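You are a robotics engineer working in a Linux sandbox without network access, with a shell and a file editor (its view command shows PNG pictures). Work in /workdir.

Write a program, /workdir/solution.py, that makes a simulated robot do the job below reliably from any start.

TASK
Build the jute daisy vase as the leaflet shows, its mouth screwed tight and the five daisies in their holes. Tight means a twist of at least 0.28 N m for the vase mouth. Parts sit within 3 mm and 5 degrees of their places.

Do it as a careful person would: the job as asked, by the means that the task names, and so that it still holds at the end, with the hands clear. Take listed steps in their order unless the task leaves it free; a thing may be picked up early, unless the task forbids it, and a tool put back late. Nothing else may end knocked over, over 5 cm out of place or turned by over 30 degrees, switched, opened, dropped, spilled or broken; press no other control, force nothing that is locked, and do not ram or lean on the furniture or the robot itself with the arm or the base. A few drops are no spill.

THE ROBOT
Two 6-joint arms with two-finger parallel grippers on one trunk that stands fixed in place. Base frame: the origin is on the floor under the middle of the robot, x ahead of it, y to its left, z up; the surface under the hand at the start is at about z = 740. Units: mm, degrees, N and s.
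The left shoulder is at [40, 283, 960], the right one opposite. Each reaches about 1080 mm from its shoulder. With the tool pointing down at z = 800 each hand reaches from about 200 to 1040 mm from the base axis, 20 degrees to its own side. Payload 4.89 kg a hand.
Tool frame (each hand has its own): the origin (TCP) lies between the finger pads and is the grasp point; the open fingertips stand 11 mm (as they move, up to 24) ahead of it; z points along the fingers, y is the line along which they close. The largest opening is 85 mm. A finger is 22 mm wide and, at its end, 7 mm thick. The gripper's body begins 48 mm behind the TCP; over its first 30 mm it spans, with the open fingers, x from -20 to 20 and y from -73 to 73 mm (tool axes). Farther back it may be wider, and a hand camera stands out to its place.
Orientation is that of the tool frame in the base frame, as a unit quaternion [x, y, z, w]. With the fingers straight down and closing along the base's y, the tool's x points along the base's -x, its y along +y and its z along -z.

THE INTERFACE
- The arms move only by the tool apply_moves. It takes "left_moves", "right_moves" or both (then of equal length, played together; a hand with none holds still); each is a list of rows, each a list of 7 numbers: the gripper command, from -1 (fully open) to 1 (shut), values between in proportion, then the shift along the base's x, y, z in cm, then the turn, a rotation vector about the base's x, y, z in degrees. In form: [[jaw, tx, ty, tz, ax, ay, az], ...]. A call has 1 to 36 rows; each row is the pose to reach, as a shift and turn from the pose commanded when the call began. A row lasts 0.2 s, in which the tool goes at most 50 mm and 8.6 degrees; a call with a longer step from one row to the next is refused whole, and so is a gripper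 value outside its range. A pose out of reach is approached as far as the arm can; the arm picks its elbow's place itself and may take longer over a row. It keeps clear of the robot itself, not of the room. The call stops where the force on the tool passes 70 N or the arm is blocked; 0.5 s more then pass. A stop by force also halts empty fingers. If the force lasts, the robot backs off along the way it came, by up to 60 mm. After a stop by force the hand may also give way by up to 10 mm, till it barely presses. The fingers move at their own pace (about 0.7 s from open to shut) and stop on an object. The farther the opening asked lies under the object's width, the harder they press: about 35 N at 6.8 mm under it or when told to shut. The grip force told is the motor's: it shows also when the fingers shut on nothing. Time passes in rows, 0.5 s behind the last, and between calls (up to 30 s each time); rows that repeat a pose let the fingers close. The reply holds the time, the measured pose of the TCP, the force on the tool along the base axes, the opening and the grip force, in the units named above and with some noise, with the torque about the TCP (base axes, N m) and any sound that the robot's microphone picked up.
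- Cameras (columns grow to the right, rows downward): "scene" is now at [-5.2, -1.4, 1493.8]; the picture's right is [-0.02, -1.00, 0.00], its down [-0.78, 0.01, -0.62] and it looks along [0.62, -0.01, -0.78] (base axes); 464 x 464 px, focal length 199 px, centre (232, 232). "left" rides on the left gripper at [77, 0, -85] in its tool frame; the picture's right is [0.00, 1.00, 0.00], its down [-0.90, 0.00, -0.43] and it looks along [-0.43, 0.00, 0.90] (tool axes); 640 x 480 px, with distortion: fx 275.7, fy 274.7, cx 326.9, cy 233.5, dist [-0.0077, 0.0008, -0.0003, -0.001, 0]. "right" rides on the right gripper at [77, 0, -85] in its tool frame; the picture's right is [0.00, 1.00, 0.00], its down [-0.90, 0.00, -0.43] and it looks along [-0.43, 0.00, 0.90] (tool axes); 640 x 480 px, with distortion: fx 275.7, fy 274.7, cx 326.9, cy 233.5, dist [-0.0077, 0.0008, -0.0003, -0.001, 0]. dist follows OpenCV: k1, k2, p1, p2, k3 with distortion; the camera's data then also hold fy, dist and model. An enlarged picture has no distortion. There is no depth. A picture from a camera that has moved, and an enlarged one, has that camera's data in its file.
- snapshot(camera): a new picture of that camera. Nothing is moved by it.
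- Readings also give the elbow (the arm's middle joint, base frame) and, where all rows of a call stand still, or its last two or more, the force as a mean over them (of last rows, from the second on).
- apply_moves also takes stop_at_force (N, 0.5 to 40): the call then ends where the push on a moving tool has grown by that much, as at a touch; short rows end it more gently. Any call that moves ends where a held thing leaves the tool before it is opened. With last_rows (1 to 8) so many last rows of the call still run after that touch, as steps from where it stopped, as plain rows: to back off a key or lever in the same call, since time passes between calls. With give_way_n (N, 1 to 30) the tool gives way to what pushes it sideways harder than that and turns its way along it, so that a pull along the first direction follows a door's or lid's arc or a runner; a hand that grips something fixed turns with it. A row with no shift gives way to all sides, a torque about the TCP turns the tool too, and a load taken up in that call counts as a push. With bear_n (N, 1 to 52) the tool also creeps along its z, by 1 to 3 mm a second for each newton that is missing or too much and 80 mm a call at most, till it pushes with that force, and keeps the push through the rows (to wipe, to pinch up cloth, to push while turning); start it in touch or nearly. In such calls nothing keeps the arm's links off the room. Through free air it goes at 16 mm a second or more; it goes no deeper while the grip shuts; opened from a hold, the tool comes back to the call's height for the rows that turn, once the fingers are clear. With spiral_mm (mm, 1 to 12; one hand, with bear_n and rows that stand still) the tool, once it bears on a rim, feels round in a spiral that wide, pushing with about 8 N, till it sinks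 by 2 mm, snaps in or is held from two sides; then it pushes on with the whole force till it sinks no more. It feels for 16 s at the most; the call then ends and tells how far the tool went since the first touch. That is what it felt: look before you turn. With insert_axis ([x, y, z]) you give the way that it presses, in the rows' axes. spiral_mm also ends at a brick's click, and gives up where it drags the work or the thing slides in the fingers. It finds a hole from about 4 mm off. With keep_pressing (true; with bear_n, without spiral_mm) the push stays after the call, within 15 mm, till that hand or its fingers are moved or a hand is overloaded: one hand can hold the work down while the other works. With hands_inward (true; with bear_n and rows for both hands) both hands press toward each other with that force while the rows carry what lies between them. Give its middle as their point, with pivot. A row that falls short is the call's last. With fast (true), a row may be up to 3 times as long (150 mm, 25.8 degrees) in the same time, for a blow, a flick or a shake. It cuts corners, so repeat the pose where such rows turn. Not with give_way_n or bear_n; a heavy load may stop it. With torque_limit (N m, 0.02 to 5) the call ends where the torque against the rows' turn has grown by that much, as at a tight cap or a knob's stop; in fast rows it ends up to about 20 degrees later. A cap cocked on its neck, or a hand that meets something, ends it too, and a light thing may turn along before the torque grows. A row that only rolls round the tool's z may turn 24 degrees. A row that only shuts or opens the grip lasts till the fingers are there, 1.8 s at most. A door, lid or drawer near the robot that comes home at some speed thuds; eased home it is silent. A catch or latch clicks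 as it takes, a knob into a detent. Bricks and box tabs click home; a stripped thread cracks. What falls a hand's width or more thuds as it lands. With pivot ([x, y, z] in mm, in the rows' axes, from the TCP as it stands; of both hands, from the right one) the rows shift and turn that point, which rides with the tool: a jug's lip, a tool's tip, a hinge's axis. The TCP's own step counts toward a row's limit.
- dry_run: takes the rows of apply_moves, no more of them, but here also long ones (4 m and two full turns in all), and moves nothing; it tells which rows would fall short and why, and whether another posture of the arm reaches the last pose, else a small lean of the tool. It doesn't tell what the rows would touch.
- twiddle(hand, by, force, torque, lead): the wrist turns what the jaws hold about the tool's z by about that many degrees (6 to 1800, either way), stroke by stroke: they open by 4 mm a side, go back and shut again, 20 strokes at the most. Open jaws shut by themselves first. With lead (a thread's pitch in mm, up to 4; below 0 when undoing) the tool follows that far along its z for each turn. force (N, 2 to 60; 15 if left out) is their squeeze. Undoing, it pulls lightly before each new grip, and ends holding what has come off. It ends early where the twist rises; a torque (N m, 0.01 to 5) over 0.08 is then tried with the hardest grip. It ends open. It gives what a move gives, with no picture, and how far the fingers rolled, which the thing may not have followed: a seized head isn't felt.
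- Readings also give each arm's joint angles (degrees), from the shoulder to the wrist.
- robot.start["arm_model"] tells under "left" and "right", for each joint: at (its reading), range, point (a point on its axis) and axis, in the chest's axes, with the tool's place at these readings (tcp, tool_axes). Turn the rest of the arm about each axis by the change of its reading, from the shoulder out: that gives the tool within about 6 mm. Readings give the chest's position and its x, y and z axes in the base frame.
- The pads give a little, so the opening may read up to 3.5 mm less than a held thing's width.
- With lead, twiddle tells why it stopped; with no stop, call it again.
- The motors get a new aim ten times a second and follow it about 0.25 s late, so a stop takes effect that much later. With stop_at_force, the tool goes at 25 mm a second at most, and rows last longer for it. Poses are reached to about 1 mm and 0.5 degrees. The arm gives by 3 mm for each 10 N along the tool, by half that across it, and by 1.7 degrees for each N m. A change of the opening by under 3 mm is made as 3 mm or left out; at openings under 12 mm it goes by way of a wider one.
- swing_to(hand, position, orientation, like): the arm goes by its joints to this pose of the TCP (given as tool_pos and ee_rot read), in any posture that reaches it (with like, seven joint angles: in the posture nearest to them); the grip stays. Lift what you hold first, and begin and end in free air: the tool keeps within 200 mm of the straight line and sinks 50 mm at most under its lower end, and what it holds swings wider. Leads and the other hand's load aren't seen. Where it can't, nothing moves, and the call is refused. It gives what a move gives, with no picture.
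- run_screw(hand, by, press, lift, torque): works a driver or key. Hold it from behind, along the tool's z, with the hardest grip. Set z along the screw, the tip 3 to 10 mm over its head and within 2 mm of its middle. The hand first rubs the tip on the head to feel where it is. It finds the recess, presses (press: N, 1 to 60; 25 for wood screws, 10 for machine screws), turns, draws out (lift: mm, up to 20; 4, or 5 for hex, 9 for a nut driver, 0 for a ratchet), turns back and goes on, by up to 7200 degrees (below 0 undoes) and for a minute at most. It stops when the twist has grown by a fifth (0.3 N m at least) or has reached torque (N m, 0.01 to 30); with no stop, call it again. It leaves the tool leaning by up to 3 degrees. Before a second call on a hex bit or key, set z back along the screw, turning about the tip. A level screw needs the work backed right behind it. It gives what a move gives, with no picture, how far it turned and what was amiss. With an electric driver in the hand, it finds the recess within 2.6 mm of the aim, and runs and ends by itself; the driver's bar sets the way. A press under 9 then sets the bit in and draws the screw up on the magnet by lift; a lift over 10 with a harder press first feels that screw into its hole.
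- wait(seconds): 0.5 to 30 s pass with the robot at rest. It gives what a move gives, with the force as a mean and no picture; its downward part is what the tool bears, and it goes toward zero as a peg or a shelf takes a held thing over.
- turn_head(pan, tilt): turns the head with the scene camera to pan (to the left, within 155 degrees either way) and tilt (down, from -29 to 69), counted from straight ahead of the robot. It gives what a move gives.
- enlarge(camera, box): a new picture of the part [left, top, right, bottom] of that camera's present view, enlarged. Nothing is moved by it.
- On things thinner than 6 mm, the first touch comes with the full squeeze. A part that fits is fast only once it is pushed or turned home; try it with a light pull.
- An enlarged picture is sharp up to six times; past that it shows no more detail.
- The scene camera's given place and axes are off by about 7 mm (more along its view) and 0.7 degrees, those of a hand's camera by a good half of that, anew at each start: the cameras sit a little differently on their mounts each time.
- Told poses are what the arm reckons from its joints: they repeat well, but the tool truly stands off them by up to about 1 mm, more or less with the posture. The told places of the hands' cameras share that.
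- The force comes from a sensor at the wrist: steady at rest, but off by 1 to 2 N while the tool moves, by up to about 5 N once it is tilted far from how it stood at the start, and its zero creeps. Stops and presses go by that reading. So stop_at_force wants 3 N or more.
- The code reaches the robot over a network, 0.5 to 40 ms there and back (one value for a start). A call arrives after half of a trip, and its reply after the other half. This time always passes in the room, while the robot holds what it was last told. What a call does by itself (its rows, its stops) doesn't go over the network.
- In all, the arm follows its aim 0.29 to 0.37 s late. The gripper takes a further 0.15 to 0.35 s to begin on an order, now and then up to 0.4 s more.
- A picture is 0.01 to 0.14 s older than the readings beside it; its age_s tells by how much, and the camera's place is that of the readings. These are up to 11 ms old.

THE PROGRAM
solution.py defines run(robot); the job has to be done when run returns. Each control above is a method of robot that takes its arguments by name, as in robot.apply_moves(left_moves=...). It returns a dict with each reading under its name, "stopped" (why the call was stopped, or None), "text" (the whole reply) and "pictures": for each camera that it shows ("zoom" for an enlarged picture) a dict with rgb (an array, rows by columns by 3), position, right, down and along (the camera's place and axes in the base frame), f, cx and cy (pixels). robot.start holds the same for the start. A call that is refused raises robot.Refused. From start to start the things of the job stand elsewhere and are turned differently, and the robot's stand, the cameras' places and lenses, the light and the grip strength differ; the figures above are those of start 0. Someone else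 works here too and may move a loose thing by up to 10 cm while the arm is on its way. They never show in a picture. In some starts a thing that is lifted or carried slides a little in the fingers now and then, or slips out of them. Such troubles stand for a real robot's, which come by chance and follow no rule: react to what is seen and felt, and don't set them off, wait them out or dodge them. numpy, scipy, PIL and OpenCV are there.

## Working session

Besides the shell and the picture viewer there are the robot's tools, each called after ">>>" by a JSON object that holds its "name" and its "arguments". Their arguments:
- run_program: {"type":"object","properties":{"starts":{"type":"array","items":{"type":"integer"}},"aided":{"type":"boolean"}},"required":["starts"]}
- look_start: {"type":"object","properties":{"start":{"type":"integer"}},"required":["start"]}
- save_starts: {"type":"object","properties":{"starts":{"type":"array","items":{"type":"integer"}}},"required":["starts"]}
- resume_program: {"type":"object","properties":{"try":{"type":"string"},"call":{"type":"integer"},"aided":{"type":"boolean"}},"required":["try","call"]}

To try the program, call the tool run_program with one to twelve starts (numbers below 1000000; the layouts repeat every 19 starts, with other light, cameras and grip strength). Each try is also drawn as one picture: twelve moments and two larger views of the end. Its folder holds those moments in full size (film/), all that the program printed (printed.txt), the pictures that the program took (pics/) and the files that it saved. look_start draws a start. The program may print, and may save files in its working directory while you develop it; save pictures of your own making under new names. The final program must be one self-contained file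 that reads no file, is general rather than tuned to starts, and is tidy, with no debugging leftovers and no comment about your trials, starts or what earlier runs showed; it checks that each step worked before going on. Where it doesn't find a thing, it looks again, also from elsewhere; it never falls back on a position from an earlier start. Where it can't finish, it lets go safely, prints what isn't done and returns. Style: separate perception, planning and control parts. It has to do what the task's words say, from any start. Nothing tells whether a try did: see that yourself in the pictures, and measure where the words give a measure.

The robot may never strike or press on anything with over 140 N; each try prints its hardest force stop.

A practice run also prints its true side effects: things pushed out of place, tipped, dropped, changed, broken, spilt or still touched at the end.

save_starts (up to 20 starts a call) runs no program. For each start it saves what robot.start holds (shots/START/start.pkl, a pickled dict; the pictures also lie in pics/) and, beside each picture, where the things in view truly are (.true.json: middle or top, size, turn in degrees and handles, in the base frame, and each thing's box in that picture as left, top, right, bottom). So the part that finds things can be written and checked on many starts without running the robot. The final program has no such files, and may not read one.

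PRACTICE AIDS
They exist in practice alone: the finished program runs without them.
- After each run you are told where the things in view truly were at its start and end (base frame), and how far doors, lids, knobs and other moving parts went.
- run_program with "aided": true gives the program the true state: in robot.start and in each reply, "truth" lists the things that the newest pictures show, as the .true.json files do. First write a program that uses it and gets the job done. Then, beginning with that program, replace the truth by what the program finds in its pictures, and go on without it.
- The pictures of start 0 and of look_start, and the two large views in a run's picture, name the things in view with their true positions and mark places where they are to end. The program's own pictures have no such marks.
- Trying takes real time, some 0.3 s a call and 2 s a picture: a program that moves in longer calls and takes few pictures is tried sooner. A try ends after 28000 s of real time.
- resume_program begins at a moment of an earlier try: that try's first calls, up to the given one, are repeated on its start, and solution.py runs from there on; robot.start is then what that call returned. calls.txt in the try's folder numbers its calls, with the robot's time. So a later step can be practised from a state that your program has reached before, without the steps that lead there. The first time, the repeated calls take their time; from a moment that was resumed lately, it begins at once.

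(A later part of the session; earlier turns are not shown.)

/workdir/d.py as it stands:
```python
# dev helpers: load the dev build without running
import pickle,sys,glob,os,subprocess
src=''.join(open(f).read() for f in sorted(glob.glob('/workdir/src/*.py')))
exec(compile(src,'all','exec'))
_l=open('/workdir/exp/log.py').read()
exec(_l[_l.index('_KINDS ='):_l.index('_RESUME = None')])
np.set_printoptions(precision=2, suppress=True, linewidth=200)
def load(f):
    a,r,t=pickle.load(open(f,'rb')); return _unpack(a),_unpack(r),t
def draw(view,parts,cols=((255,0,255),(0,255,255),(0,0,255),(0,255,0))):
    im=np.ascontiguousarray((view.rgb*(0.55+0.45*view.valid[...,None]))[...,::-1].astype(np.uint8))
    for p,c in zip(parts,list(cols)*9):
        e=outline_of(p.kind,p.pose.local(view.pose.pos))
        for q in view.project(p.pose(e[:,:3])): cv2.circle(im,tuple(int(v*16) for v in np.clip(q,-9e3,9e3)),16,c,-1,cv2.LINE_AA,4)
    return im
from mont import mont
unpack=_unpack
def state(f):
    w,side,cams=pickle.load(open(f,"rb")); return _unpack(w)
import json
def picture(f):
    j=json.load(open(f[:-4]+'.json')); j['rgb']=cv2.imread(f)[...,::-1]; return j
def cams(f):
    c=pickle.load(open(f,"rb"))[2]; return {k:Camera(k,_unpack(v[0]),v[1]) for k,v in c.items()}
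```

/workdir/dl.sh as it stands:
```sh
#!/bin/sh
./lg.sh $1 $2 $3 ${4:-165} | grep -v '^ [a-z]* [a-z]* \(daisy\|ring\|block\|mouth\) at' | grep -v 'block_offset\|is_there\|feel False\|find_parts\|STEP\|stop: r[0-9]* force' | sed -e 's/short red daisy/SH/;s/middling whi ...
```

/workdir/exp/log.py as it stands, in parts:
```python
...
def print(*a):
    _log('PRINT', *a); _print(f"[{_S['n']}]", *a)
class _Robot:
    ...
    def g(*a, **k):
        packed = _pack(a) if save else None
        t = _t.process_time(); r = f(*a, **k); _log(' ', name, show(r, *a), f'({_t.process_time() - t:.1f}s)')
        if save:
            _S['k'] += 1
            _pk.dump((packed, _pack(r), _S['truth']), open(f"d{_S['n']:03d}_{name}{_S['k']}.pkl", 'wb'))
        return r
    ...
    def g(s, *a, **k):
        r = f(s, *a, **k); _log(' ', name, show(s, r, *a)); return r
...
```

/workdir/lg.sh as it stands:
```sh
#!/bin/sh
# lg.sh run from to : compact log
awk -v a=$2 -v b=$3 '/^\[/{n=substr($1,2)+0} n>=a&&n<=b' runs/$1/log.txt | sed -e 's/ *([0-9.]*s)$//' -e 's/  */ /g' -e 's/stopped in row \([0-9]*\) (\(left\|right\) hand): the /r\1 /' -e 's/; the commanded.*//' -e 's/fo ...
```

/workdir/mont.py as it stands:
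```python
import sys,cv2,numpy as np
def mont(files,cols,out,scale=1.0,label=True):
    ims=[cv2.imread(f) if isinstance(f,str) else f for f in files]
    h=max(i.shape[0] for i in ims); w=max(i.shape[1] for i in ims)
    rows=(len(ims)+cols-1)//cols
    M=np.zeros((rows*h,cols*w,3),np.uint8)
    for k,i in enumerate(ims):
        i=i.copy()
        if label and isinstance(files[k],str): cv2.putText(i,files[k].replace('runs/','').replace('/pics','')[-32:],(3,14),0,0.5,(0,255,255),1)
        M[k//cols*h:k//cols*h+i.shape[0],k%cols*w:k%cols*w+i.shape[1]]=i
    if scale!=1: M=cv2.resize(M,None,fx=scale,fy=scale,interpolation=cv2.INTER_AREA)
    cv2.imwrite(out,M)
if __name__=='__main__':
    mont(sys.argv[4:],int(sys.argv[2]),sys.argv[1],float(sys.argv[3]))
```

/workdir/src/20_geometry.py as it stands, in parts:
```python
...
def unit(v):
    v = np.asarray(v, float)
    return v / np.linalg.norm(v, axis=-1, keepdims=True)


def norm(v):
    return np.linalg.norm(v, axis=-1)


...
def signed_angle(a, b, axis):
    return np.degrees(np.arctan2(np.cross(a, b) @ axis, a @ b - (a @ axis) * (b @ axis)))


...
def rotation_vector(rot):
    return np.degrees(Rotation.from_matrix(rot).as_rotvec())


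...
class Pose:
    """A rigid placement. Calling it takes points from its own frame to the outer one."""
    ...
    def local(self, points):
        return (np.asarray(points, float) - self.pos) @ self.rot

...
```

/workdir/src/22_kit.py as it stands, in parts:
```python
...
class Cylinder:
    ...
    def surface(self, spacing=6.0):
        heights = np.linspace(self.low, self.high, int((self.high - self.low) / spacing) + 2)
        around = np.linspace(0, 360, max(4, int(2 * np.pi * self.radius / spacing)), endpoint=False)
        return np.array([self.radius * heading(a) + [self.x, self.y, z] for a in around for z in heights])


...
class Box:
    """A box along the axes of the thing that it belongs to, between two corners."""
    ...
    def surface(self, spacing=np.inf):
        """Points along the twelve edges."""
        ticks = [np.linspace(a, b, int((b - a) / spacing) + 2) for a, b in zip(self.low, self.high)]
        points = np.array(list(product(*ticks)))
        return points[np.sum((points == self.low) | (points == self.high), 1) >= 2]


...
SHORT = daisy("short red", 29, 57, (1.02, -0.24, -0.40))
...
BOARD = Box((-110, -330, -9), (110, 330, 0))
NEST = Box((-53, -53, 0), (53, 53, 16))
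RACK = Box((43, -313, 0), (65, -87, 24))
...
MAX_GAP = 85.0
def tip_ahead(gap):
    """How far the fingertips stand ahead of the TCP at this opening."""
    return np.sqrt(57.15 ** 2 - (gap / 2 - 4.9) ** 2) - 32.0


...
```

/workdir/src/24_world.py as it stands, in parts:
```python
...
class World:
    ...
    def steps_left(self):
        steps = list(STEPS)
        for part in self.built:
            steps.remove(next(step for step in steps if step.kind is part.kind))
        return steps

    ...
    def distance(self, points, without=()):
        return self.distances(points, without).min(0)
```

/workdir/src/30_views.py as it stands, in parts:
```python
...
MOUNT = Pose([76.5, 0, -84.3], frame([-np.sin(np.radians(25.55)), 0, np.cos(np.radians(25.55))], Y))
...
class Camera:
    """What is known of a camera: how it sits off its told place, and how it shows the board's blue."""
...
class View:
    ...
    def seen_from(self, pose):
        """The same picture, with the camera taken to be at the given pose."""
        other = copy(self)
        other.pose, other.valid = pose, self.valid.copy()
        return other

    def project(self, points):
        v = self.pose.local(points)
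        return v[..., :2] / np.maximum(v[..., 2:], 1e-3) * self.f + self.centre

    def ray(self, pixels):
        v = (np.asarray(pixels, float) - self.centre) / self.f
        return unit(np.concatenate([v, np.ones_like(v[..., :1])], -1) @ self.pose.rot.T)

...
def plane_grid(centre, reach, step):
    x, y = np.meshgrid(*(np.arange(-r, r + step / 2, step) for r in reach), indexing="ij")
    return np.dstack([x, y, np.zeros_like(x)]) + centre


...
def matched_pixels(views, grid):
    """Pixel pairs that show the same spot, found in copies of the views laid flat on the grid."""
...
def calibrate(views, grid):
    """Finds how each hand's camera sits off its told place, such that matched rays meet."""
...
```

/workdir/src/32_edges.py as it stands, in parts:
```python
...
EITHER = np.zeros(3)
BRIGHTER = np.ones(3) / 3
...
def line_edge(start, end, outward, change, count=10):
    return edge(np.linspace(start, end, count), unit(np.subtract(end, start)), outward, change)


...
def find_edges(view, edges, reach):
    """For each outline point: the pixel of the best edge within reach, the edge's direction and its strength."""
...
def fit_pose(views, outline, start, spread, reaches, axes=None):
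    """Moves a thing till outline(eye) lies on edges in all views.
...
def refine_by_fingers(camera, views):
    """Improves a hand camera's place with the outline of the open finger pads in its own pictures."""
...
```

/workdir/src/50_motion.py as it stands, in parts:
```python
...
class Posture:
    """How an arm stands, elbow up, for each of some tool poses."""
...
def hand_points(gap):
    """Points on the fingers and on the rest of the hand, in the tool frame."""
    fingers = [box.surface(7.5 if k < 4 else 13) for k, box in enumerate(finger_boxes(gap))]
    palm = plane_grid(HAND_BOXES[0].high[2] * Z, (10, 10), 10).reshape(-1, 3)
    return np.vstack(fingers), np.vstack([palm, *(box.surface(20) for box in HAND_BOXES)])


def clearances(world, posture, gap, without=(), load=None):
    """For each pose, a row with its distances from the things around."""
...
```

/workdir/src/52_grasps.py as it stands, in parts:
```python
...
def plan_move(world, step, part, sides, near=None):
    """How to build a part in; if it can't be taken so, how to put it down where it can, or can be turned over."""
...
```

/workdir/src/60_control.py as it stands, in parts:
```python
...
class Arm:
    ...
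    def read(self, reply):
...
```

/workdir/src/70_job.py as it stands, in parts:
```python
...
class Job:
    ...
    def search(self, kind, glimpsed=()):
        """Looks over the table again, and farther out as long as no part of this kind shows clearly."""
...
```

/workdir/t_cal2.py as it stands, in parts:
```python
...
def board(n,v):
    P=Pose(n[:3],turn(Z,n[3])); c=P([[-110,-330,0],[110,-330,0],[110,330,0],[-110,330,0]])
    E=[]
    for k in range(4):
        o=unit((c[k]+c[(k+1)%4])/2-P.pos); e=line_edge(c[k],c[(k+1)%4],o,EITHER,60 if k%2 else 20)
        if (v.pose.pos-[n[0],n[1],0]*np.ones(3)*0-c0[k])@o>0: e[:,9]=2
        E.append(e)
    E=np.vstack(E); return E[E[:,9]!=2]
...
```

View /workdir/v.png

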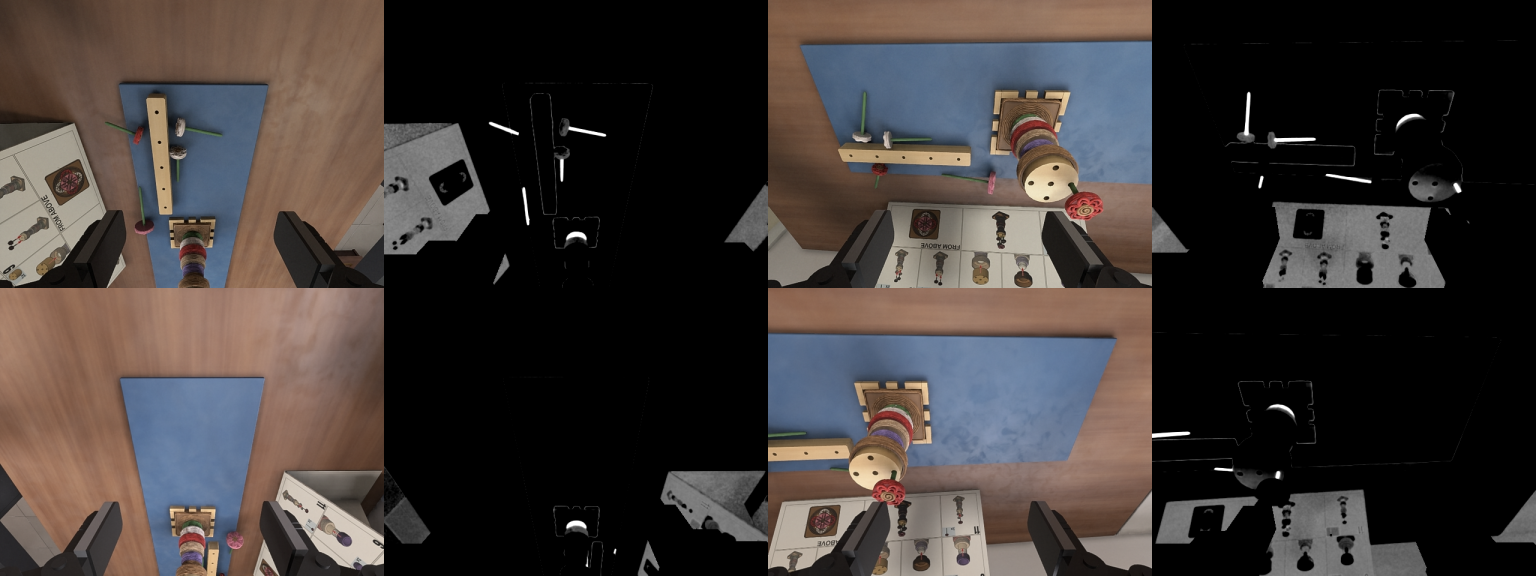

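```bash
cd /workdir && export OMP_NUM_THREADS=1 && cat > t.py <<'E'
from d import *
w=state('runs/037_start28/s253.pkl')
a,r,t=load(glob.glob('runs/037_start28/d258_refit*')[0])
print('board',w.board.pos,signed_angle(X,w.board.rot[:,0],Z),'post',w.post.pose.pos,'leaflet',w.leaflet.pos)
part=[p for p in w.loose if p.kind is SHORT][0]
step=w.steps_left()[0]
pl=plan_move(w,step,part,[1,-1]); g=pl.grasp; part.pose=r.pose
pl=plan_move(w,step,part,[-1],g.tool); g=pl.grasp
print(part.pose.pos,part.pose.axis); print(g.tool.pos,g.tool.rot,g.opening,g.cost)
for gap in (29,45):
    print(gap, clearances(w,Posture(-1,[g.tool]),gap,[part]).reshape(3,-1))
f,b=hand_points(45); P=g.tool(f); print(P[np.argsort(P[:,2])[:4]]); L=w.board.local(P); print(L[np.argsort(RACK.distance(L))[:4]])
a2,r2,t2=load(glob.glob('runs/037_start28/d261_is_there*')[0])
ims=[draw(v,[r]) for v in (*a[0],a2[0])]
for im,v in zip(ims,(*a[0],a2[0])):
    for q in v.project(w.board(RACK.surface(4))): cv2.circle(im,(int(q[0]),int(q[1])),1,(0,255,255),-1)
    for q in v.project(w.board(BOARD.surface(4))): cv2.circle(im,(int(q[0]),int(q[1])),1,(0,255,255),-1)
    for q in v.project(P[P[:,2]<775]): cv2.circle(im,(int(q[0]),int(q[1])),1,(0,255,0),-1)
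cv2.imwrite('v.png',np.hstack(ims))
E
python3 t.py
```

```text
board [673.53  55.53 749.  ] 0.07692841309466585 post [673.63  55.32 875.  ] leaflet [865.62  -5.84 740.  ]
[ 763.27 -201.06  764.68] [-0.91  0.41  0.01]
[ 761.6  -196.2   785.91] [[ 0.91 -0.4   0.08]
 [-0.38 -0.9  -0.22]
 [ 0.16  0.17 -0.97]] 45.0 6.688385658514488Traceback (most recent call last):
  File "/workdir/t.py", line 11, in <module>
    print(gap, clearances(w,Posture(-1,[g.tool]),gap,[part]).reshape(3,-1))
               ~~~~~~~~~~~~~~~~~~~~~~~~~~~~~~~~~~~~~~~~~~~~~~~~~~~~~^^^^^^
ValueError: cannot reshape array of size 22 into shape (3,newaxis)
```

View /workdir/v.png

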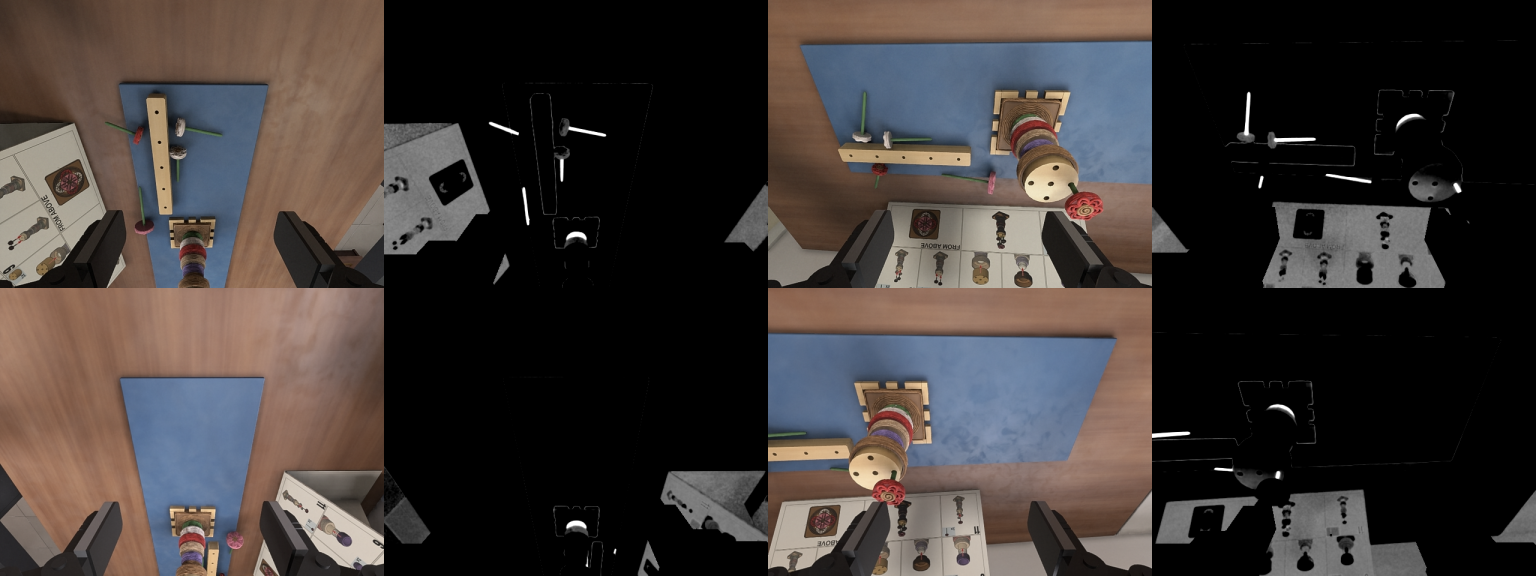

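```bash
cd /workdir && export OMP_NUM_THREADS=1 && sed -i 's/\.reshape(3,-1))/)/' t.py && python3 t.py
```

```text
board [673.53  55.53 749.  ] 0.07692841309466585 post [673.63  55.32 875.  ] leaflet [865.62  -5.84 740.  ]
[ 763.27 -201.06  764.68] [-0.91  0.41  0.01]
[ 761.6  -196.2   785.91] [[ 0.91 -0.4   0.08]
 [-0.38 -0.9  -0.22]
 [ 0.16  0.17 -0.97]] 45.0 6.688385658514488
29 [[  7.77 152.22   2.94 198.61  86.92 212.09  39.12  43.25  73.39 135.98  51.29 170.19  58.99 153.34  62.49  60.43 153.66 192.33 129.85 163.16 126.77 196.21]]
45 [[  8.29 145.94   1.41 193.    84.05 208.85  39.32  46.41  73.39 135.98  51.29 170.19  58.99 153.34  62.49  60.43 153.66 192.33 129.85 163.16 126.77 196.21]]
[[ 765.23 -170.51  757.29]
 [ 771.91 -173.3   758.46]
 [ 762.39 -176.79  758.51]
 [ 778.59 -176.09  759.62]]
[[  64.54 -283.14   25.41]
 [  66.97 -277.76   24.37]
 [  67.18 -277.31   24.28]
 [  67.43 -279.09   18.54]]
```

View /workdir/v.png

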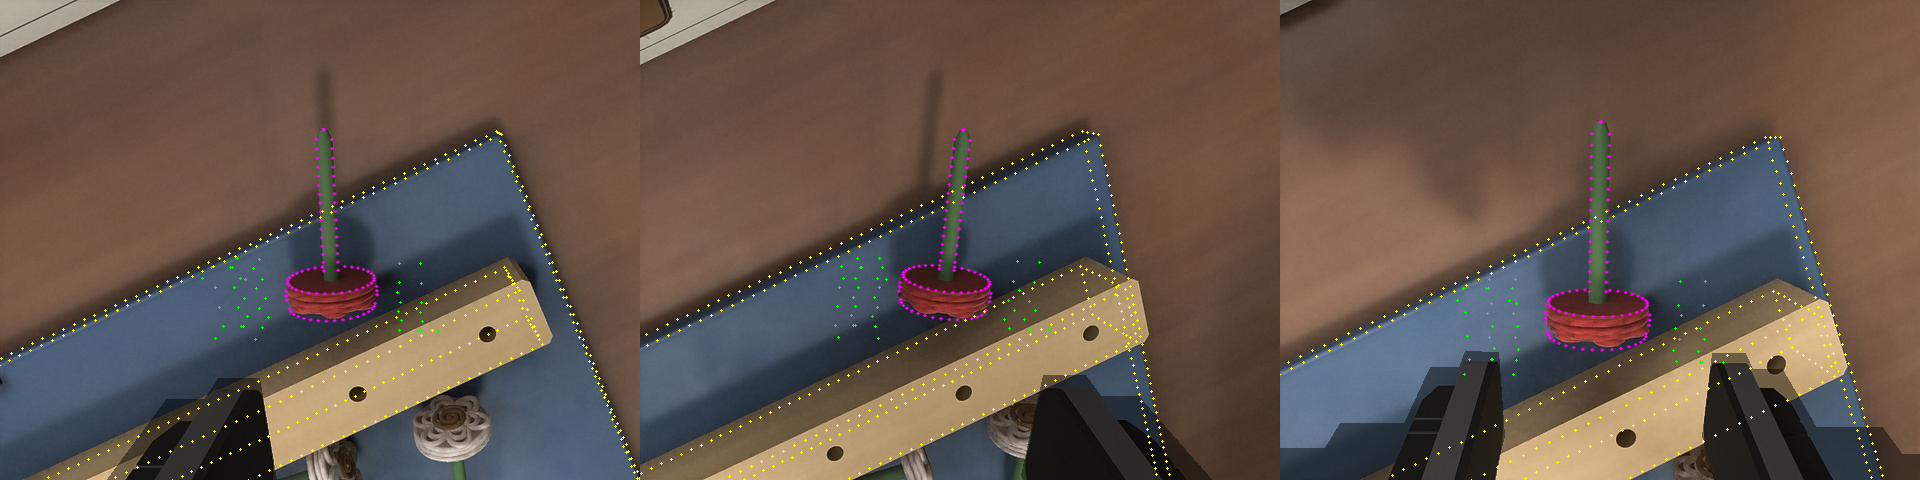

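```bash
cd /workdir && export OMP_NUM_THREADS=1 && cat > t_rack.py <<'E'
from d import *
from scipy.optimize import minimize
def box_rows(b,eye):
    lo,hi=np.array(b.low,float),np.array(b.high,float); rows=[]
    for ax in range(3):
        o=[k for k in range(3) if k!=ax]
        for s0,s1 in product((0,1),repeat=2):
            p=lo.copy(); q=lo.copy(); q[ax]=hi[ax]
            for k,s in zip(o,(s0,s1)): p[k]=q[k]=(lo,hi)[s][k]
            vis=[(eye[k]-p[k])*(2*s-1)>0 for k,s in zip(o,(s0,s1))]
            if any(vis):
                out=np.zeros(3); out[o[0]]=2*s0-1; out[o[1]]=2*s1-1
                rows.append(line_edge(p,q,unit(out),EITHER,int(norm(q-p)/6)+3)[1:-1])
    return np.vstack(rows)
def fit(views,board,b):
    v=np.array([*b.low,*b.high],float)
    for reach in (7,5,3,2,1.5,1):
        obs=[]
        for view in views:
            bb=Box(tuple(v[:3]),tuple(v[3:])); e=box_rows(bb,board.local(view.pose.pos))
            t=(e[:,:3]-v[:3])/(v[3:]-v[:3])
            E=np.hstack([board(e[:,:3]),e[:,3:6]@board.rot.T,e[:,6:9]@board.rot.T,e[:,9:]])
            f,tg,s=find_edges(view,E,reach); ac=unit(np.cross(view.ray(f),view.ray(f+tg)))
            ok=np.isfinite(s)&(s>0.012); obs.append((t[ok],ac[ok],view.pose.pos))
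        def res(u):
            u=u.copy(); 
            return np.concatenate([np.sum(ac*(board(u[:3]+t*(u[3:]-u[:3]))-o),1) for t,ac,o in obs]+[[u[2]*3]])
        v=least_squares(res,v,loss='cauchy',f_scale=0.25*reach).x
    return v
for run in sorted(glob.glob('runs/037_start*')):
    a,r,t=load(sorted(glob.glob(run+'/d02*find_parts*'))[0])
    print(run[-7:],fit(a[0],a[1].board,Box((42,-314,0),(67,-86,28))),fit(a[0],a[1].board,NEST))
E
python3 t_rack.py
```

```text
start27 [  42.39 -317.35    4.17   68.08  -89.19   26.27] [-51.1  -52.93  -1.03  52.41  50.14   7.78]
start28 [  42.31 -317.39   -1.22   68.77  -85.26   22.58] [-51.39 -51.39  -0.6   52.24  51.48   8.69]
start29 [  41.79 -317.44    0.03   68.57  -85.11   23.7 ] [-51.71 -51.83  -0.52  52.16  50.91   9.03]
start30 [  42.38 -317.23   -0.26   68.77  -84.65   23.42] [-51.24 -51.42  -0.19  52.7   51.88   8.91]
start32 [  42.08 -316.01    0.03   68.69  -83.24   23.63] [-51.22 -49.39  -0.38  52.54  51.8    8.62]
start35 [  38.4  -316.95    6.85   65.09  -83.12   30.96] [-55.36 -49.38   7.07  49.18  52.88  15.77]
start36 [  42.47 -317.53   -0.58   69.11  -85.4    23.1 ] [-51.08 -52.43  -0.35  52.61  50.56   8.89]
start40 [  42.54 -318.18   -0.69   68.9   -85.27   23.  ] [-51.13 -51.78  -0.73  52.86  51.8    8.18]
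start43 [  42.54 -317.79   -1.16   68.98  -85.19   22.81] [-51.43 -51.69  -0.73  52.35  51.87   8.61]
start44 [  42.52 -317.5    -1.44   69.09  -84.66   22.41] [-50.99 -51.5   -1.35  53.37  52.26   7.48]
start50 [  42.53 -318.26   -1.1    69.03  -84.83   22.73] [-51.19 -51.61  -1.45  52.75  51.99   8.04]
start56 [  42.11 -317.25   -0.77   68.37  -84.22   23.18] [-51.51 -51.18  -0.72  52.37  52.32   8.48]
```

```bash
cd /workdir && export OMP_NUM_THREADS=1 && ls runs/037_start35/pics | grep png | head -14 | tr '\n' ' '; head -24 runs/037_start35/calls.txt | tr '\n' ';'; cat > t_cal.py <<'E'
from d import *
import d
def survey(run):
    a,r,t=load(sorted(glob.glob(run+'/d02*find_parts*'))[0])
    views=a[0]; cams={n:Camera(n) for n in ('left','right')}
    used={v.camera.name:v.camera.correction for v in views}
    for v in views: v.camera=cams[v.camera.name]; v.pose=v.told
    return views,cams,a[1].board,used,t
def vec(p): return np.r_[p.pos,rotation_vector(p.rot)]
if __name__=='__main__':
  for run in sys.argv[1:]:
    views,cams,board,used,t=survey('runs/'+run)
    grid=board(plane_grid([30,0,6],(230,480),0.8))
    print(run,'pairs',len(matched_pixels(views,grid)))
    calibrate(views,grid)
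    for n,c in cams.items():
        b=vec(c.correction); refine_by_fingers(c,[v for v in views if v.camera is c]); print(' ',n,'BA',b,'fingers',vec(c.correction)[:3],'used',vec(used[n]))
E
python3 t_cal.py 037_start35 037_start36 037_start28
```

```text
000_left.png 000_right.png 000_scene.png 002_scene.png 005_zoom.png 008_zoom.png 010_zoom.png 013_zoom.png 015_zoom.png 019_zoom.png 022_zoom.png 024_zoom.png 027_zoom.png 031_zoom.png 1 1.1 s turn_head;2 1.1 s snapshot;3 3.4 s apply_moves;4 6.0 s apply_moves;5 6.0 s enlarge;6 9.7 s apply_moves;7 9.8 s enlarge;8 13.0 s apply_moves;9 13.1 s enlarge;10 15.1 s apply_moves;11 15.2 s enlarge;12 18.4 s apply_moves;13 18.4 s enlarge;14 22.1 s apply_moves;15 25.6 s apply_moves;16 25.6 s enlarge;17 28.9 s apply_moves;18 28.9 s enlarge;19 31.0 s apply_moves;20 31.0 s enlarge;21 34.3 s apply_moves;22 34.3 s enlarge;23 59.1 s apply_moves;24 61.8 s apply_moves;037_start35 pairs 391
  left BA [ 3.24 -0.1   2.06  0.34 -0.1   0.3 ] fingers [ 3.24 -0.1   2.06] used [ 3.35 -0.48  2.68  0.33 -0.11  0.29]
  right BA [-2.27  5.19  7.86  0.38 -0.06 -0.35] fingers [-2.27  5.19  7.86] used [-2.39  5.06  8.12  0.4  -0.03 -0.41]
037_start36 pairs 582
  left BA [ 1.69  2.4  -1.32  0.27  0.02  0.09] fingers [1.65 0.6  0.01] used [ 1.69  0.5   0.03  0.22 -0.01  0.08]
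  right BA [-1.57  1.95  5.23  0.28 -0.21 -0.06] fingers [-1.75  0.27  5.92] used [-1.75  0.26  5.92  0.27 -0.22 -0.09]
037_start28 pairs 537
  left BA [-0.15 -1.83 -4.79 -0.04  0.34  0.14] fingers [-0.2  -2.44 -4.61] used [-0.22 -2.45 -4.6  -0.04  0.35  0.12]
  right BA [-4.76  1.15  5.19  0.2  -0.01 -0.39] fingers [-4.89  1.11  4.03] used [-4.86  1.11  4.03  0.2  -0.02 -0.39]
```

```bash
cd /workdir && export OMP_NUM_THREADS=1 && cat > t.py <<'E'
from t_cal import *
def tri(views,pairs):
    P=[];M=[];S=[]
    for i,j,a,b in pairs:
        A,B=views[i].told@views[i].camera.correction,views[j].told@views[j].camera.correction
        ra=A.rot@(views[i].ray(a)@views[i].pose.rot); rb=B.rot@(views[j].ray(b)@views[j].pose.rot)
        s=np.linalg.lstsq(np.c_[ra,-rb],B.pos-A.pos,rcond=None)[0]
        p,q=A.pos+s[0]*ra,B.pos+s[1]*rb; P.append((p+q)/2); M.append(norm(p-q)); S.append(views[i].camera.name[0]+views[j].camera.name[0])
    return np.array(P),np.array(M),np.array(S)
def mode(z):
    if len(z)<3: return np.nan
    g=np.arange(725,765,.1); d=np.exp(-((z[:,None]-g)/.7)**2).sum(0); return g[d.argmax()],d.max()
import re
for run in sorted(glob.glob('runs/037_start*'))+sorted(glob.glob('runs/036_start*'))[:6]:
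    views,cams,board,used,t=survey(run)
    grid=board(plane_grid([30,0,6],(230,480),0.8)); pairs=matched_pixels(views,grid)
    for n,c in cams.items(): c.correction=used[n]
    P,M,S=tri(views,pairs); L=board.local(P); on=np.all(np.abs(L[:,:2])<[105,325],1); off=np.any(np.abs(L[:,:2])>[120,340],1); ok=M<0.6
    errs=[float(m.group(1)) for m in re.finditer(r'refit \w+ ring .*err \[\s*\S+\s+\S+\s+(\S+?)\s*\]',open(run+'/log.txt').read())][:5]
    print(run[-11:],len(P),'ring z err %.1f'%np.median(errs),*[f"{s} table {np.round(mode(P[off&ok&(S==s),2]),1)} board {np.round(mode(P[on&ok&(S==s),2]),1)}" for s in ('ll','rr')])
E
python3 t.py
```

```text
037_start27 693 ring z err -0.7 ll table [739.    1.9] board [764.9  23.5] rr table [763.3   1.7] board [762.3   8.3]
037_start28 537 ring z err -1.0 ll table [739.1   2.1] board [764.9  22.9] rr table [764.2   2.5] board [756.5   6.7]
037_start29 582 ring z err -0.4 ll table [759.7   3. ] board [757.9   6.6] rr table [758.3   2.2] board [757.5   6.5]
037_start30 539 ring z err -0.3 ll table [764.9   3.7] board [757.6  16. ] rr table [762.8   2.5] board [759.5   4.4]
037_start32 604 ring z err 0.9 ll table [760.2   6.8] board [758.3   5.9] rr table [763.5   2.5] board [757.6   8.7]
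037_start35 391 ring z err 8.8 ll table [763.   3.] board [764.9   2.7] rr table [746.9   2.9] board [764.6   6.8]
037_start36 582 ring z err 0.2 ll table [756.1   1.8] board [758.   11.2] rr table [757.7   2.3] board [755.    6.4]
037_start40 692 ring z err -0.6 ll table [754.9   2.4] board [764.9  14. ] rr table [742.3   2.9] board [757.1  12.8]
037_start43 701 ring z err 0.3 ll table [759.5   1.9] board [758.2  14. ] rr table [764.6   4.3] board [756.8  12.2]
037_start44 653 ring z err -0.7 ll table [756.6   4.4] board [757.4  10.8] rr table [740.8   2. ] board [755.5   8.9]
037_start50 680 ring z err -0.6 ll table [744.6   3.1] board [764.9  11.4] rr table [763.8   3.2] board [756.2  12.3]
037_start56 529 ring z err -0.5 ll table [755.8   4.5] board [757.4   9.1] rr table [757.8   2. ] board [756.2   5.3]
036_start19 530 ring z err -0.3 ll table [755.1   3.6] board [756.8  10.2] rr table [738.4   3.1] board [754.6   6.6]
036_start20 758 ring z err -0.4 ll table [756.2  14.6] board [758.1  16.3] rr table [764.9   2. ] board [758.3   6.8]
036_start21 599 ring z err 0.2 ll table [757.1   5.6] board [757.8  14.2] rr table [741.8   2.7] board [757.6   7.5]
036_start22 632 ring z err -0.1 ll table [759.6   2.5] board [764.9   7.4] rr table [754.   3.] board [756.6   5.2]
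036_start23 673 ring z err -0.3 ll table [760.1   2. ] board [764.9  16.3] rr table [758.    2.1] board [756.9   7.3]
036_start24 676 ring z err -0.5 ll table [756.8   2. ] board [764.9  17.9] rr table [764.9   3.3] board [756.6  17.1]
```

```bash
cd /workdir && export OMP_NUM_THREADS=1 && cat > t.py <<'E'
from t_cal import *
half, ahead = MAX_GAP / 2 + 0.1, tip_ahead(MAX_GAP)
pads = np.vstack([part for s in (1, -1) for part in (
        line_edge([-11, s * half, -18], [-11, s * half, ahead - 6], -X, BRIGHTER),
        line_edge([-6, s * half, ahead], [5, s * half, ahead], Z, BRIGHTER),
        line_edge([9.7, s * (half + 0.7), ahead - 1.5], [9.7, s * (half + 5), ahead - 1.5], Z, BRIGHTER))])
for run in ['runs/037_start35']+sorted(glob.glob('runs/037_start*'))[:5]+sorted(glob.glob('runs/036_start*'))[:4]:
    views,cams,board,used,t=survey(run)
    calibrate(views,board(plane_grid([30,0,6],(230,480),0.8)))
    for n,c in cams.items():
        mount=MOUNT@c.correction
        bare=[v.seen_from(mount) for v in views if v.camera is c]
        for v in bare: v.valid[:]=1
        out=[]
        for z in (-12,-8,-4,0,4,8,12):
            seen,s=fit_pose(bare,lambda eye:pads,Pose(z*Z),[0.3,0.3,3,0,0,0],(4,2,1,.6)); out.append(f'{seen.pos[2]:.1f}:{s:.2f}')
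        print(run[-11:],n,np.round(mount.pos-MOUNT.pos,1),*out)
E
python3 t.py
```

```text
037_start35 left [-0.8  3.2  1.9] -9.6:0.94 -9.6:0.94 -9.6:0.94 1.5:0.24 7.0:0.25 7.4:0.26 12.9:0.21
037_start35 right [-8.1 -2.3  4.9] -9.3:0.89 -9.3:0.89 -9.3:0.89 2.6:0.30 3.0:0.30 7.1:0.23 10.4:0.19
037_start27 left [-0.6  2.5  4.9] -11.4:0.29 -7.9:0.36 1.6:0.97 1.6:0.97 1.6:0.97 1.6:0.97 14.0:0.26
037_start27 right [  6.5   1.5 -10.4] -11.6:0.25 -7.3:0.40 -1.4:0.86 -1.4:0.86 -1.4:0.86 4.9:0.38 8.1:0.35
037_start28 left [ 3.7 -0.2 -3.5] -11.8:0.31 -5.7:0.36 -0.4:0.98 -0.4:0.98 -0.4:0.98 7.7:0.31 13.8:0.31
037_start28 right [-3.3 -4.8  4.2] -11.4:0.30 -6.7:0.31 1.0:0.85 1.0:0.85 1.0:0.85 10.1:0.35 10.1:0.35
037_start29 left [-3.5 -2.6  6.5] -11.7:0.26 -7.4:0.32 0.5:0.96 0.5:0.96 0.5:0.96 0.6:0.96 16.1:0.23
037_start29 right [-0.7 -0.8 -3.6] -11.7:0.30 -8.0:0.35 1.9:0.82 1.9:0.83 1.9:0.82 1.9:0.82 11.0:0.34
037_start30 left [-4.   1.6 -5.3] -11.6:0.39 -3.7:0.94 -3.7:0.94 -3.7:0.94 0.3:0.37 8.6:0.28 14.4:0.16
037_start30 right [-3.6 -0.7  6.6] -12.4:0.24 -2.7:0.82 -2.7:0.82 -2.7:0.82 4.5:0.32 6.2:0.31 12.8:0.21
037_start32 left [ 3.6 -2.1 -5.2] -12.2:0.34 -7.6:0.39 1.7:0.95 1.7:0.95 1.7:0.95 1.7:0.95 11.1:0.34
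037_start32 right [ 5.  -0.6  0.9] -11.9:0.26 -7.8:0.32 2.1:0.75 2.1:0.75 2.2:0.75 2.2:0.75 14.1:0.28
036_start19 left [-5.6  1.5  2.6] -11.2:0.35 -4.5:0.41 -0.6:0.94 -0.6:0.94 -0.6:0.94 8.2:0.32 10.6:0.31
036_start19 right [ 1.7  0.1 -3. ] -12.2:0.30 -5.3:0.36 0.1:0.92 0.1:0.92 0.1:0.92 9.2:0.32 13.6:0.24
036_start20 left [-1.  -2.4 -0.3] -11.5:0.30 -6.6:0.35 2.0:0.89 2.0:0.89 2.0:0.89 2.0:0.89 13.5:0.26
036_start20 right [-3.  -1.   0.8] -11.2:0.33 -7.2:0.37 1.9:0.86 1.9:0.86 1.9:0.86 1.9:0.86 11.2:0.30
036_start21 left [-0.5  1.6  4.5] -11.5:0.34 -7.9:0.33 -3.0:0.43 3.8:0.98 3.8:0.98 3.8:0.98 9.5:0.35
036_start21 right [ 2.9  4.1 -5.9] -12.1:0.31 -7.0:0.34 -1.3:0.37 3.5:0.87 3.5:0.87 3.6:0.87 7.9:0.45
036_start22 left [0.1 4.9 2.7] -11.7:0.33 -7.5:0.32 1.2:0.95 1.2:0.95 1.2:0.95 1.2:0.95 12.9:0.32
036_start22 right [ 2.4  0.3 -6.1] -13.1:0.35 -8.1:0.35 2.5:0.84 2.5:0.83 2.5:0.83 2.5:0.84 12.7:0.33
```

```bash
cd /workdir && ./dl.sh 037_start27 395 517 190 | head -40; echo; ./dl.sh 037_start36 375 430 190; echo; ./dl.sh 037_start30 305 410 190 | grep "fit_planted\|feel"; echo; ./dl.sh 037_start43 240 430 190 | grep "fit_planted\|feel\|fhd"
```

```text
[396 656] fhd MI at [753.71 102.85 1041.23] tilt 4.2 score 0.79 err [-0.14 0.15 -1.68] tt 3 slid [2.02 -0.07 -2.66] turned [0.02 -4.21 0.03]
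[400 660] fhd MI at [754.02 106.54 980.17] tilt 1.9 score 0.76 err [-1.43 0.48 -2.81] tt 2 slid [0.7 0.8 0.86] turned [-0.01 1.84 -0.01]
[406 667] feel True left [-0.22 0.07 2.31] F [0.7 1.5 0.] gap 23.0 sq 5.7
[410 670] fit_planted MI at [760.16 104.09 953.5] tilt 5.1 score 0.65 err [0.23 0.15 -0.36] tt 4 off [5.58 -1.92 -1.]
[410 670] pm TA side -1 builds False slant -70 lean 19 w 42.0 cost 4.0
[414 690] refit TA at [847.18 76.94 764.94] tilt 73.2 score 0.73 err [2.85 3.27 -5.61] tt 73 moved 8.4
[414 690] pm TA side -1 builds False slant -70 lean 19 w 42.0 cost 5.0
[420 701] grip True gap 33.1 of 42.0 squeeze 7.3
[426 715] pm TA side -1 builds True slant 60 lean 19 w 42.0 cost 1.3
[430 722] refit TA at [542.67 109.89 762.91] tilt 79.1 score 0.00 err [4.79 -11.41 2.] tt 79 moved 4.0
[430 722] PRINT TA: it is not where it was; looking again.
[465 787] pm TA side -1 builds True slant 50 lean 29 w 42.0 cost 3.2
[469 801] refit TA at [538.82 136.83 756.62] tilt 78.7 score 0.80 err [-0.91 1.03 -4.58] tt 79 moved 3.4
[469 801] pm TA side -1 builds True slant 50 lean 29 w 42.0 cost 3.7
[475 810] grip True gap 32.8 of 42.0 squeeze 7.7
[479 818] fhd TA at [772.29 101.3 1062.23] tilt 0.2 score 0.82 err [-0.87 0.36 -2.77] tt 0 slid [6.3 1.2 -1.26] turned [0.07 -0.09 -0.08]
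[482 820] fhd TA at [774.88 106.39 1068.69] tilt 0.5 score 0.79 err [-0.33 0.72 -0.31] tt 0 slid [-1.99 -1.39 -1.66] turned [-0.06 -0.47 0.07]
[510 845] feel True left [0.19 0.45 4.03] F [1.4 0.8 0.] gap 32.8 sq 7.1
[516 850] fit_planted TA at [773.54 105.64 978.7] tilt 0.3 score 0.52 err [-0.42 0.9 0.7] tt 0 off [-0.24 -0.42 0.2]
[516 850] PRINT The vase is built.

[378 606] feel True left [-0.12 0.28 8.22] F [1.6 -0.2 -0.7] gap 22.8 sq 6.7
[382 609] fit_planted MI at [708.59 151.13 954.05] tilt 4.9 score 0.70 err [0.61 -0.65 0.17] tt 5 off [3.57 -3.77 -0.45]
[382 609] pm TA side 1 builds True slant 70 lean 21 w 42.0 cost 3.5
[386 619] refit TA at [731.15 1.58 770.28] tilt 78.0 score 0.73 err [0.24 -1.39 -0.5] tt 79 moved 1.3
[386 619] pm TA side 1 builds True slant 70 lean 21 w 42.0 cost 3.5
[392 628] grip True gap 32.9 of 42.0 squeeze 8.2
[396 637] fhd TA at [723.99 151.41 1067.4] tilt 1.5 score 0.82 err [0.48 -1.49 0.41] tt 1 slid [-1.83 -0.73 2.6] turned [0.06 1.71 -0.18]
[423 661] feel True left [-0.03 0.19 4.67] F [1.7 0.2 1.1] gap 32.9 sq 7.7
[429 666] fit_planted TA at [723.12 159.57 978.36] tilt 3.3 score 0.56 err [-0.24 -1.07 0.44] tt 3 off [-1.1 4.67 -0.14]
[429 666] PRINT The vase is built.

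[316 518] feel True left [-0.18 0.19 2.36] F [-0.1 0.4 0.8] gap 22.9 sq 8.1
[319 522] feel True left [0.28 -0.41 2.01] F [-0.5 0.9 0.9] gap 22.9 sq 7.7
[322 525] feel True left [0.06 -0.01 1.94] F [-0.2 0.3 0.3] gap 22.9 sq 8.1
[325 528] feel True left [-0.35 -0.16 1.98] F [-0.7 0.5 0.3] gap 22.9 sq 7.7
[330 534] feel True left [-0.11 -0.06 4.51] F [0.1 1. 0.9] gap 22.9 sq 7.9
[334 537] fit_planted MI at [641.6 53.5 954.46] tilt 0.9 score 0.74 err [-1.2 0.02 0.46] tt 0 off [-0.62 -1.05 -0.04]
[359 572] feel True left [-0.22 0.29 3.7] F [1.6 1.5 0.8] gap 22.9 sq 8.1
[363 575] fit_planted MI at [606.62 57.48 954.48] tilt 3.8 score 0.70 err [-2.05 -0.13 0.55] tt 4 off [2.8 2.82 -0.02]
[403 621] feel True left [-0. -0.02 3.85] F [0. 0.6 0.4] gap 32.5 sq 10.3
[409 627] fit_planted TA at [622.61 54.22 978.28] tilt 0.3 score 0.72 err [-1.24 0.38 0.29] tt 0 off [-0.42 -0.38 -0.22]

[240 420] feel True left [-0.38 0.1 1.59] F [1. 0.3 0.7] gap 50.1 sq 19.5
[260 456] fhd SH at [774.52 124.71 963.6] tilt 0.8 score 0.80 err [0.32 0.43 -0.39] tt 1 slid [0.15 0.16 -1.08] turned [0.11 -0.82 -0.53]
[264 459] fhd SH at [773.99 124.24 959.3] tilt 0.1 score 0.78 err [-0.02 0.28 0.3] tt 2 slid [-0.19 -0.09 0.4] turned [0.01 0.2 -0.07]
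[270 465] feel True left [-0.17 -0.13 4.94] F [2.7 -1. 0.7] gap 24.1 sq 6.7
[274 468] fit_planted SH at [775.91 122.27 932.53] tilt 3.2 score 0.66 err [-0.02 0.26 0.57] tt 4 off [1.47 -1.88 0.03]
[303 522] fhd SH at [775.42 85.27 998.29] tilt 1.7 score 0.80 err [0.43 -0.01 0.3] tt 0 slid [-0.21 0.74 0.95] turned [-0.22 1.86 0.28]
[307 526] fhd SH at [774.4 85.36 959.87] tilt 0.2 score 0.76 err [0.44 -0.56 -0.13] tt 2 slid [-0.21 -0.23 -0.22] turned [0.02 0.33 -0.03]
[313 532] feel True left [0.25 -0.63 4.83] F [2.2 -0.2 0.5] gap 24.1 sq 7.1
[317 535] fit_planted SH at [772.78 87.74 931.75] tilt 3.8 score 0.65 err [-0.16 0.58 -0.2] tt 3 off [-1.81 1.99 -0.75]
[332 563] fhd MI at [793.98 104.49 1019.31] tilt 0.8 score 0.84 err [-0.02 -0.01 -0.69] tt 0 slid [1.43 -0.53 0.11] turned [0.07 -0.43 -0.12]
[336 567] fhd MI at [793.95 104.42 981.74] tilt 1.7 score 0.84 err [-0.01 0.48 -0.24] tt 1 slid [-0.21 0.08 -1.26] turned [-0.05 -1.94 0.09]
[342 573] feel True left [-0.18 0.07 4.48] F [1.6 -1.5 1.7] gap 23.7 sq 6.5
[346 576] fit_planted MI at [793.26 105.9 953.66] tilt 0.8 score 0.69 err [0.38 0.41 -0.33] tt 3 off [-0.45 0.88 -0.84]
[360 599] fhd MI at [755.65 104.52 1041.85] tilt 1.1 score 0.70 err [0.2 1.04 -1.14] tt 1 slid [0.35 -0.37 0.77] turned [-0.16 -0.27 0.94]
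[364 604] fhd MI at [755.22 105.67 982.87] tilt 0.2 score 0.63 err [0.14 1.58 -0.13] tt 2 slid [-0.72 0.57 -0.01] turned [-0. -0.19 0.04]
[368 608] feel True left [-0.04 -0.42 2.63] F [3.5 0.5 1.4] gap 23.7 sq 7.1
[373 613] feel True left [-0.24 -0.36 4.64] F [2.5 0.1 1.7] gap 23.7 sq 6.7
[377 616] fit_planted MI at [753.63 106.15 954.52] tilt 1.6 score 0.65 err [-1.71 -0.57 0.54] tt 1 off [-1.69 1.27 0.02]
[391 639] fhd TA at [774.62 104.36 1065.93] tilt 1.1 score 0.82 err [0.13 -1.35 -0.06] tt 1 slid [0.42 -0.14 -0.28] turned [-0.04 0.79 0.36]
[418 664] feel True left [-0.48 -0.22 4.09] F [2.5 -0.1 2.2] gap 34.1 sq 7.1
[424 669] fit_planted TA at [774.24 104.93 978.34] tilt 0.2 score 0.57 err [0.31 -0.19 0.34] tt 1 off [-0.28 -0.02 -0.16]
```

```bash
cd /workdir && export OMP_NUM_THREADS=1 && cat > t_fin.py <<'E'
import glob,pickle,re,sys,numpy as np
for run in sorted(sum([glob.glob('/workdir/runs/%s_start*'%a) for a in sys.argv[1:]],[])):
    fs=sorted(glob.glob(run+'/d*fit_planted*.pkl'),key=lambda f:int(re.search(r'(\d+)\.pkl',f).group(1)))
    if not fs: continue
    t=pickle.load(open(fs[-1],'rb'))[2]
    if not t: continue
    b=[x for x in t if x['name'].startswith('five')]
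    if not b: continue
    print(run[-11:],'blk',b[0]['yaw'],b[0]['tilt'],[(x['name'][0],x['tilt'],[int(v) for v in np.subtract(x['centre'],b[0]['centre'])[:2]]) for x in t if 'daisy' in x['name'] and x['centre'][2]>880])
E
python3 t_fin.py 036 037; python3 -c "
import pickle,glob
t=pickle.load(open(sorted(glob.glob('/workdir/runs/037_start36/d*fit_planted*'))[-1],'rb'))[2]
for x in t:
    if 'middl' in x['name'] or 'tall' in x['name']: print(x)"
```

```text
036_start19 blk 178.0 0 [('s', 4, [-2, -19]), ('s', 3, [1, 20]), ('m', 4, [-19, 2]), ('m', 4, [20, 1]), ('t', 3, [-1, 2])]
036_start20 blk 0.0 0 [('s', 3, [0, 20]), ('s', 2, [1, -19]), ('m', 4, [-18, -2]), ('m', 2, [19, 1]), ('t', 3, [1, 2])]
036_start21 blk -1.0 0 [('s', 4, [20, 1]), ('s', 4, [-19, 0]), ('m', 4, [-1, 21]), ('m', 4, [1, -20]), ('t', 1, [0, -1])]
036_start22 blk 0.0 0 [('s', 4, [0, 20]), ('s', 3, [1, -20]), ('m', 3, [-19, 1]), ('m', 5, [21, 1]), ('t', 3, [0, -2])]
036_start23 blk -90.0 0 [('s', 4, [-1, -20]), ('s', 3, [1, 20]), ('m', 3, [-19, -1]), ('m', 5, [21, -1]), ('t', 3, [0, 3])]
036_start24 blk 0.0 0 [('s', 3, [-1, 19]), ('s', 2, [0, -20]), ('m', 4, [-18, 1]), ('m', 1, [19, 0]), ('t', 3, [0, -2])]
036_start25 blk -94.0 0 [('s', 4, [-3, -19]), ('s', 4, [2, 20]), ('m', 3, [-20, 0]), ('m', 5, [20, 0]), ('t', 3, [0, -2])]
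036_start26 blk 89.0 0 [('s', 0, [-1, -20]), ('s', 1, [0, 19]), ('m', 3, [19, 1]), ('m', 3, [-20, 2]), ('t', 3, [-1, 2])]
036_start31 blk 0.0 0 [('s', 3, [0, -20])]
036_start33 blk -91.0 0 [('s', 0, [0, -20]), ('s', 3, [0, 20]), ('m', 4, [21, 1]), ('m', 4, [-20, -1]), ('t', 3, [0, -2])]
036_start34 blk 88.0 0 [('s', 3, [0, -18]), ('s', 3, [0, 19]), ('m', 4, [-19, 2]), ('m', 3, [21, 0]), ('t', 2, [-1, 2])]
036_start37 blk 92.0 0 [('s', 1, [1, -19]), ('s', 0, [-1, 19]), ('m', 4, [-18, 1]), ('m', 5, [21, 2]), ('t', 3, [1, 2])]
037_start27 blk -180.0 0 [('s', 0, [-1, -19]), ('s', 4, [-1, 20]), ('m', 3, [20, -1]), ('m', 3, [-19, -1]), ('t', 0, [-1, 0])]
037_start28 blk 90.0 0 [('s', 0, [0, 20])]
037_start29 blk 1.0 0 [('s', 4, [0, -20]), ('s', 0, [-1, 19]), ('m', 5, [21, 2]), ('m', 3, [-19, 0]), ('t', 2, [-1, 1])]
037_start30 blk -90.0 0 [('s', 0, [0, -19]), ('s', 0, [1, 20]), ('m', 4, [-18, 2]), ('m', 3, [21, 0]), ('t', 0, [0, 0])]
037_start32 blk -91.0 0 [('s', 4, [0, -20]), ('s', 0, [0, 20]), ('m', 3, [-21, 1]), ('m', 4, [20, -2]), ('t', 1, [0, 0])]
037_start36 blk 0.0 0 [('s', 4, [-1, 20]), ('s', 4, [1, -18]), ('m', 4, [21, 2]), ('m', 4, [-18, -1]), ('t', 3, [0, 3])]
037_start40 blk 180.0 0 [('s', 3, [0, -18]), ('s', 2, [1, 20]), ('m', 3, [19, 2]), ('m', 4, [-17, 2]), ('t', 3, [1, 2])]
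037_start43 blk -3.0 0 [('s', 4, [2, 18]), ('s', 3, [-1, -19]), ('m', 2, [-19, 2]), ('m', 3, [19, 0]), ('t', 1, [0, 0])]
037_start44 blk -90.0 0 [('s', 3, [0, -18]), ('s', 0, [0, 19]), ('m', 4, [-18, 1]), ('m', 4, [21, 1]), ('t', 2, [2, 1])]
037_start50 blk -1.0 0 [('s', 4, [0, -20]), ('s', 4, [1, 18]), ('m', 4, [-18, 1]), ('m', 5, [21, 1]), ('t', 0, [1, 0])]
037_start56 blk 90.0 0 [('s', 0, [-1, 19]), ('s', 3, [-1, -20]), ('m', 3, [-19, 1]), ('m', 5, [20, 2]), ('t', 3, [-1, 2])]
{'name': 'middling twine daisy', 'centre': [745.0, 157.0, 919.0], 'size': [29.0, 29.0, 79.0], 'yaw': -40.0, 'tilt': 4, 'foot_top_z': [878.0, 960.0]}
{'name': 'middling twine daisy', 'centre': [706.0, 154.0, 919.0], 'size': [29.0, 29.0, 79.0], 'yaw': 9.0, 'tilt': 4, 'foot_top_z': [878.0, 960.0]}
{'name': 'tall twine daisy', 'centre': [724.0, 158.0, 931.0], 'size': [42.0, 42.0, 103.0], 'yaw': 18.0, 'tilt': 3, 'foot_top_z': [878.0, 984.0]}
```

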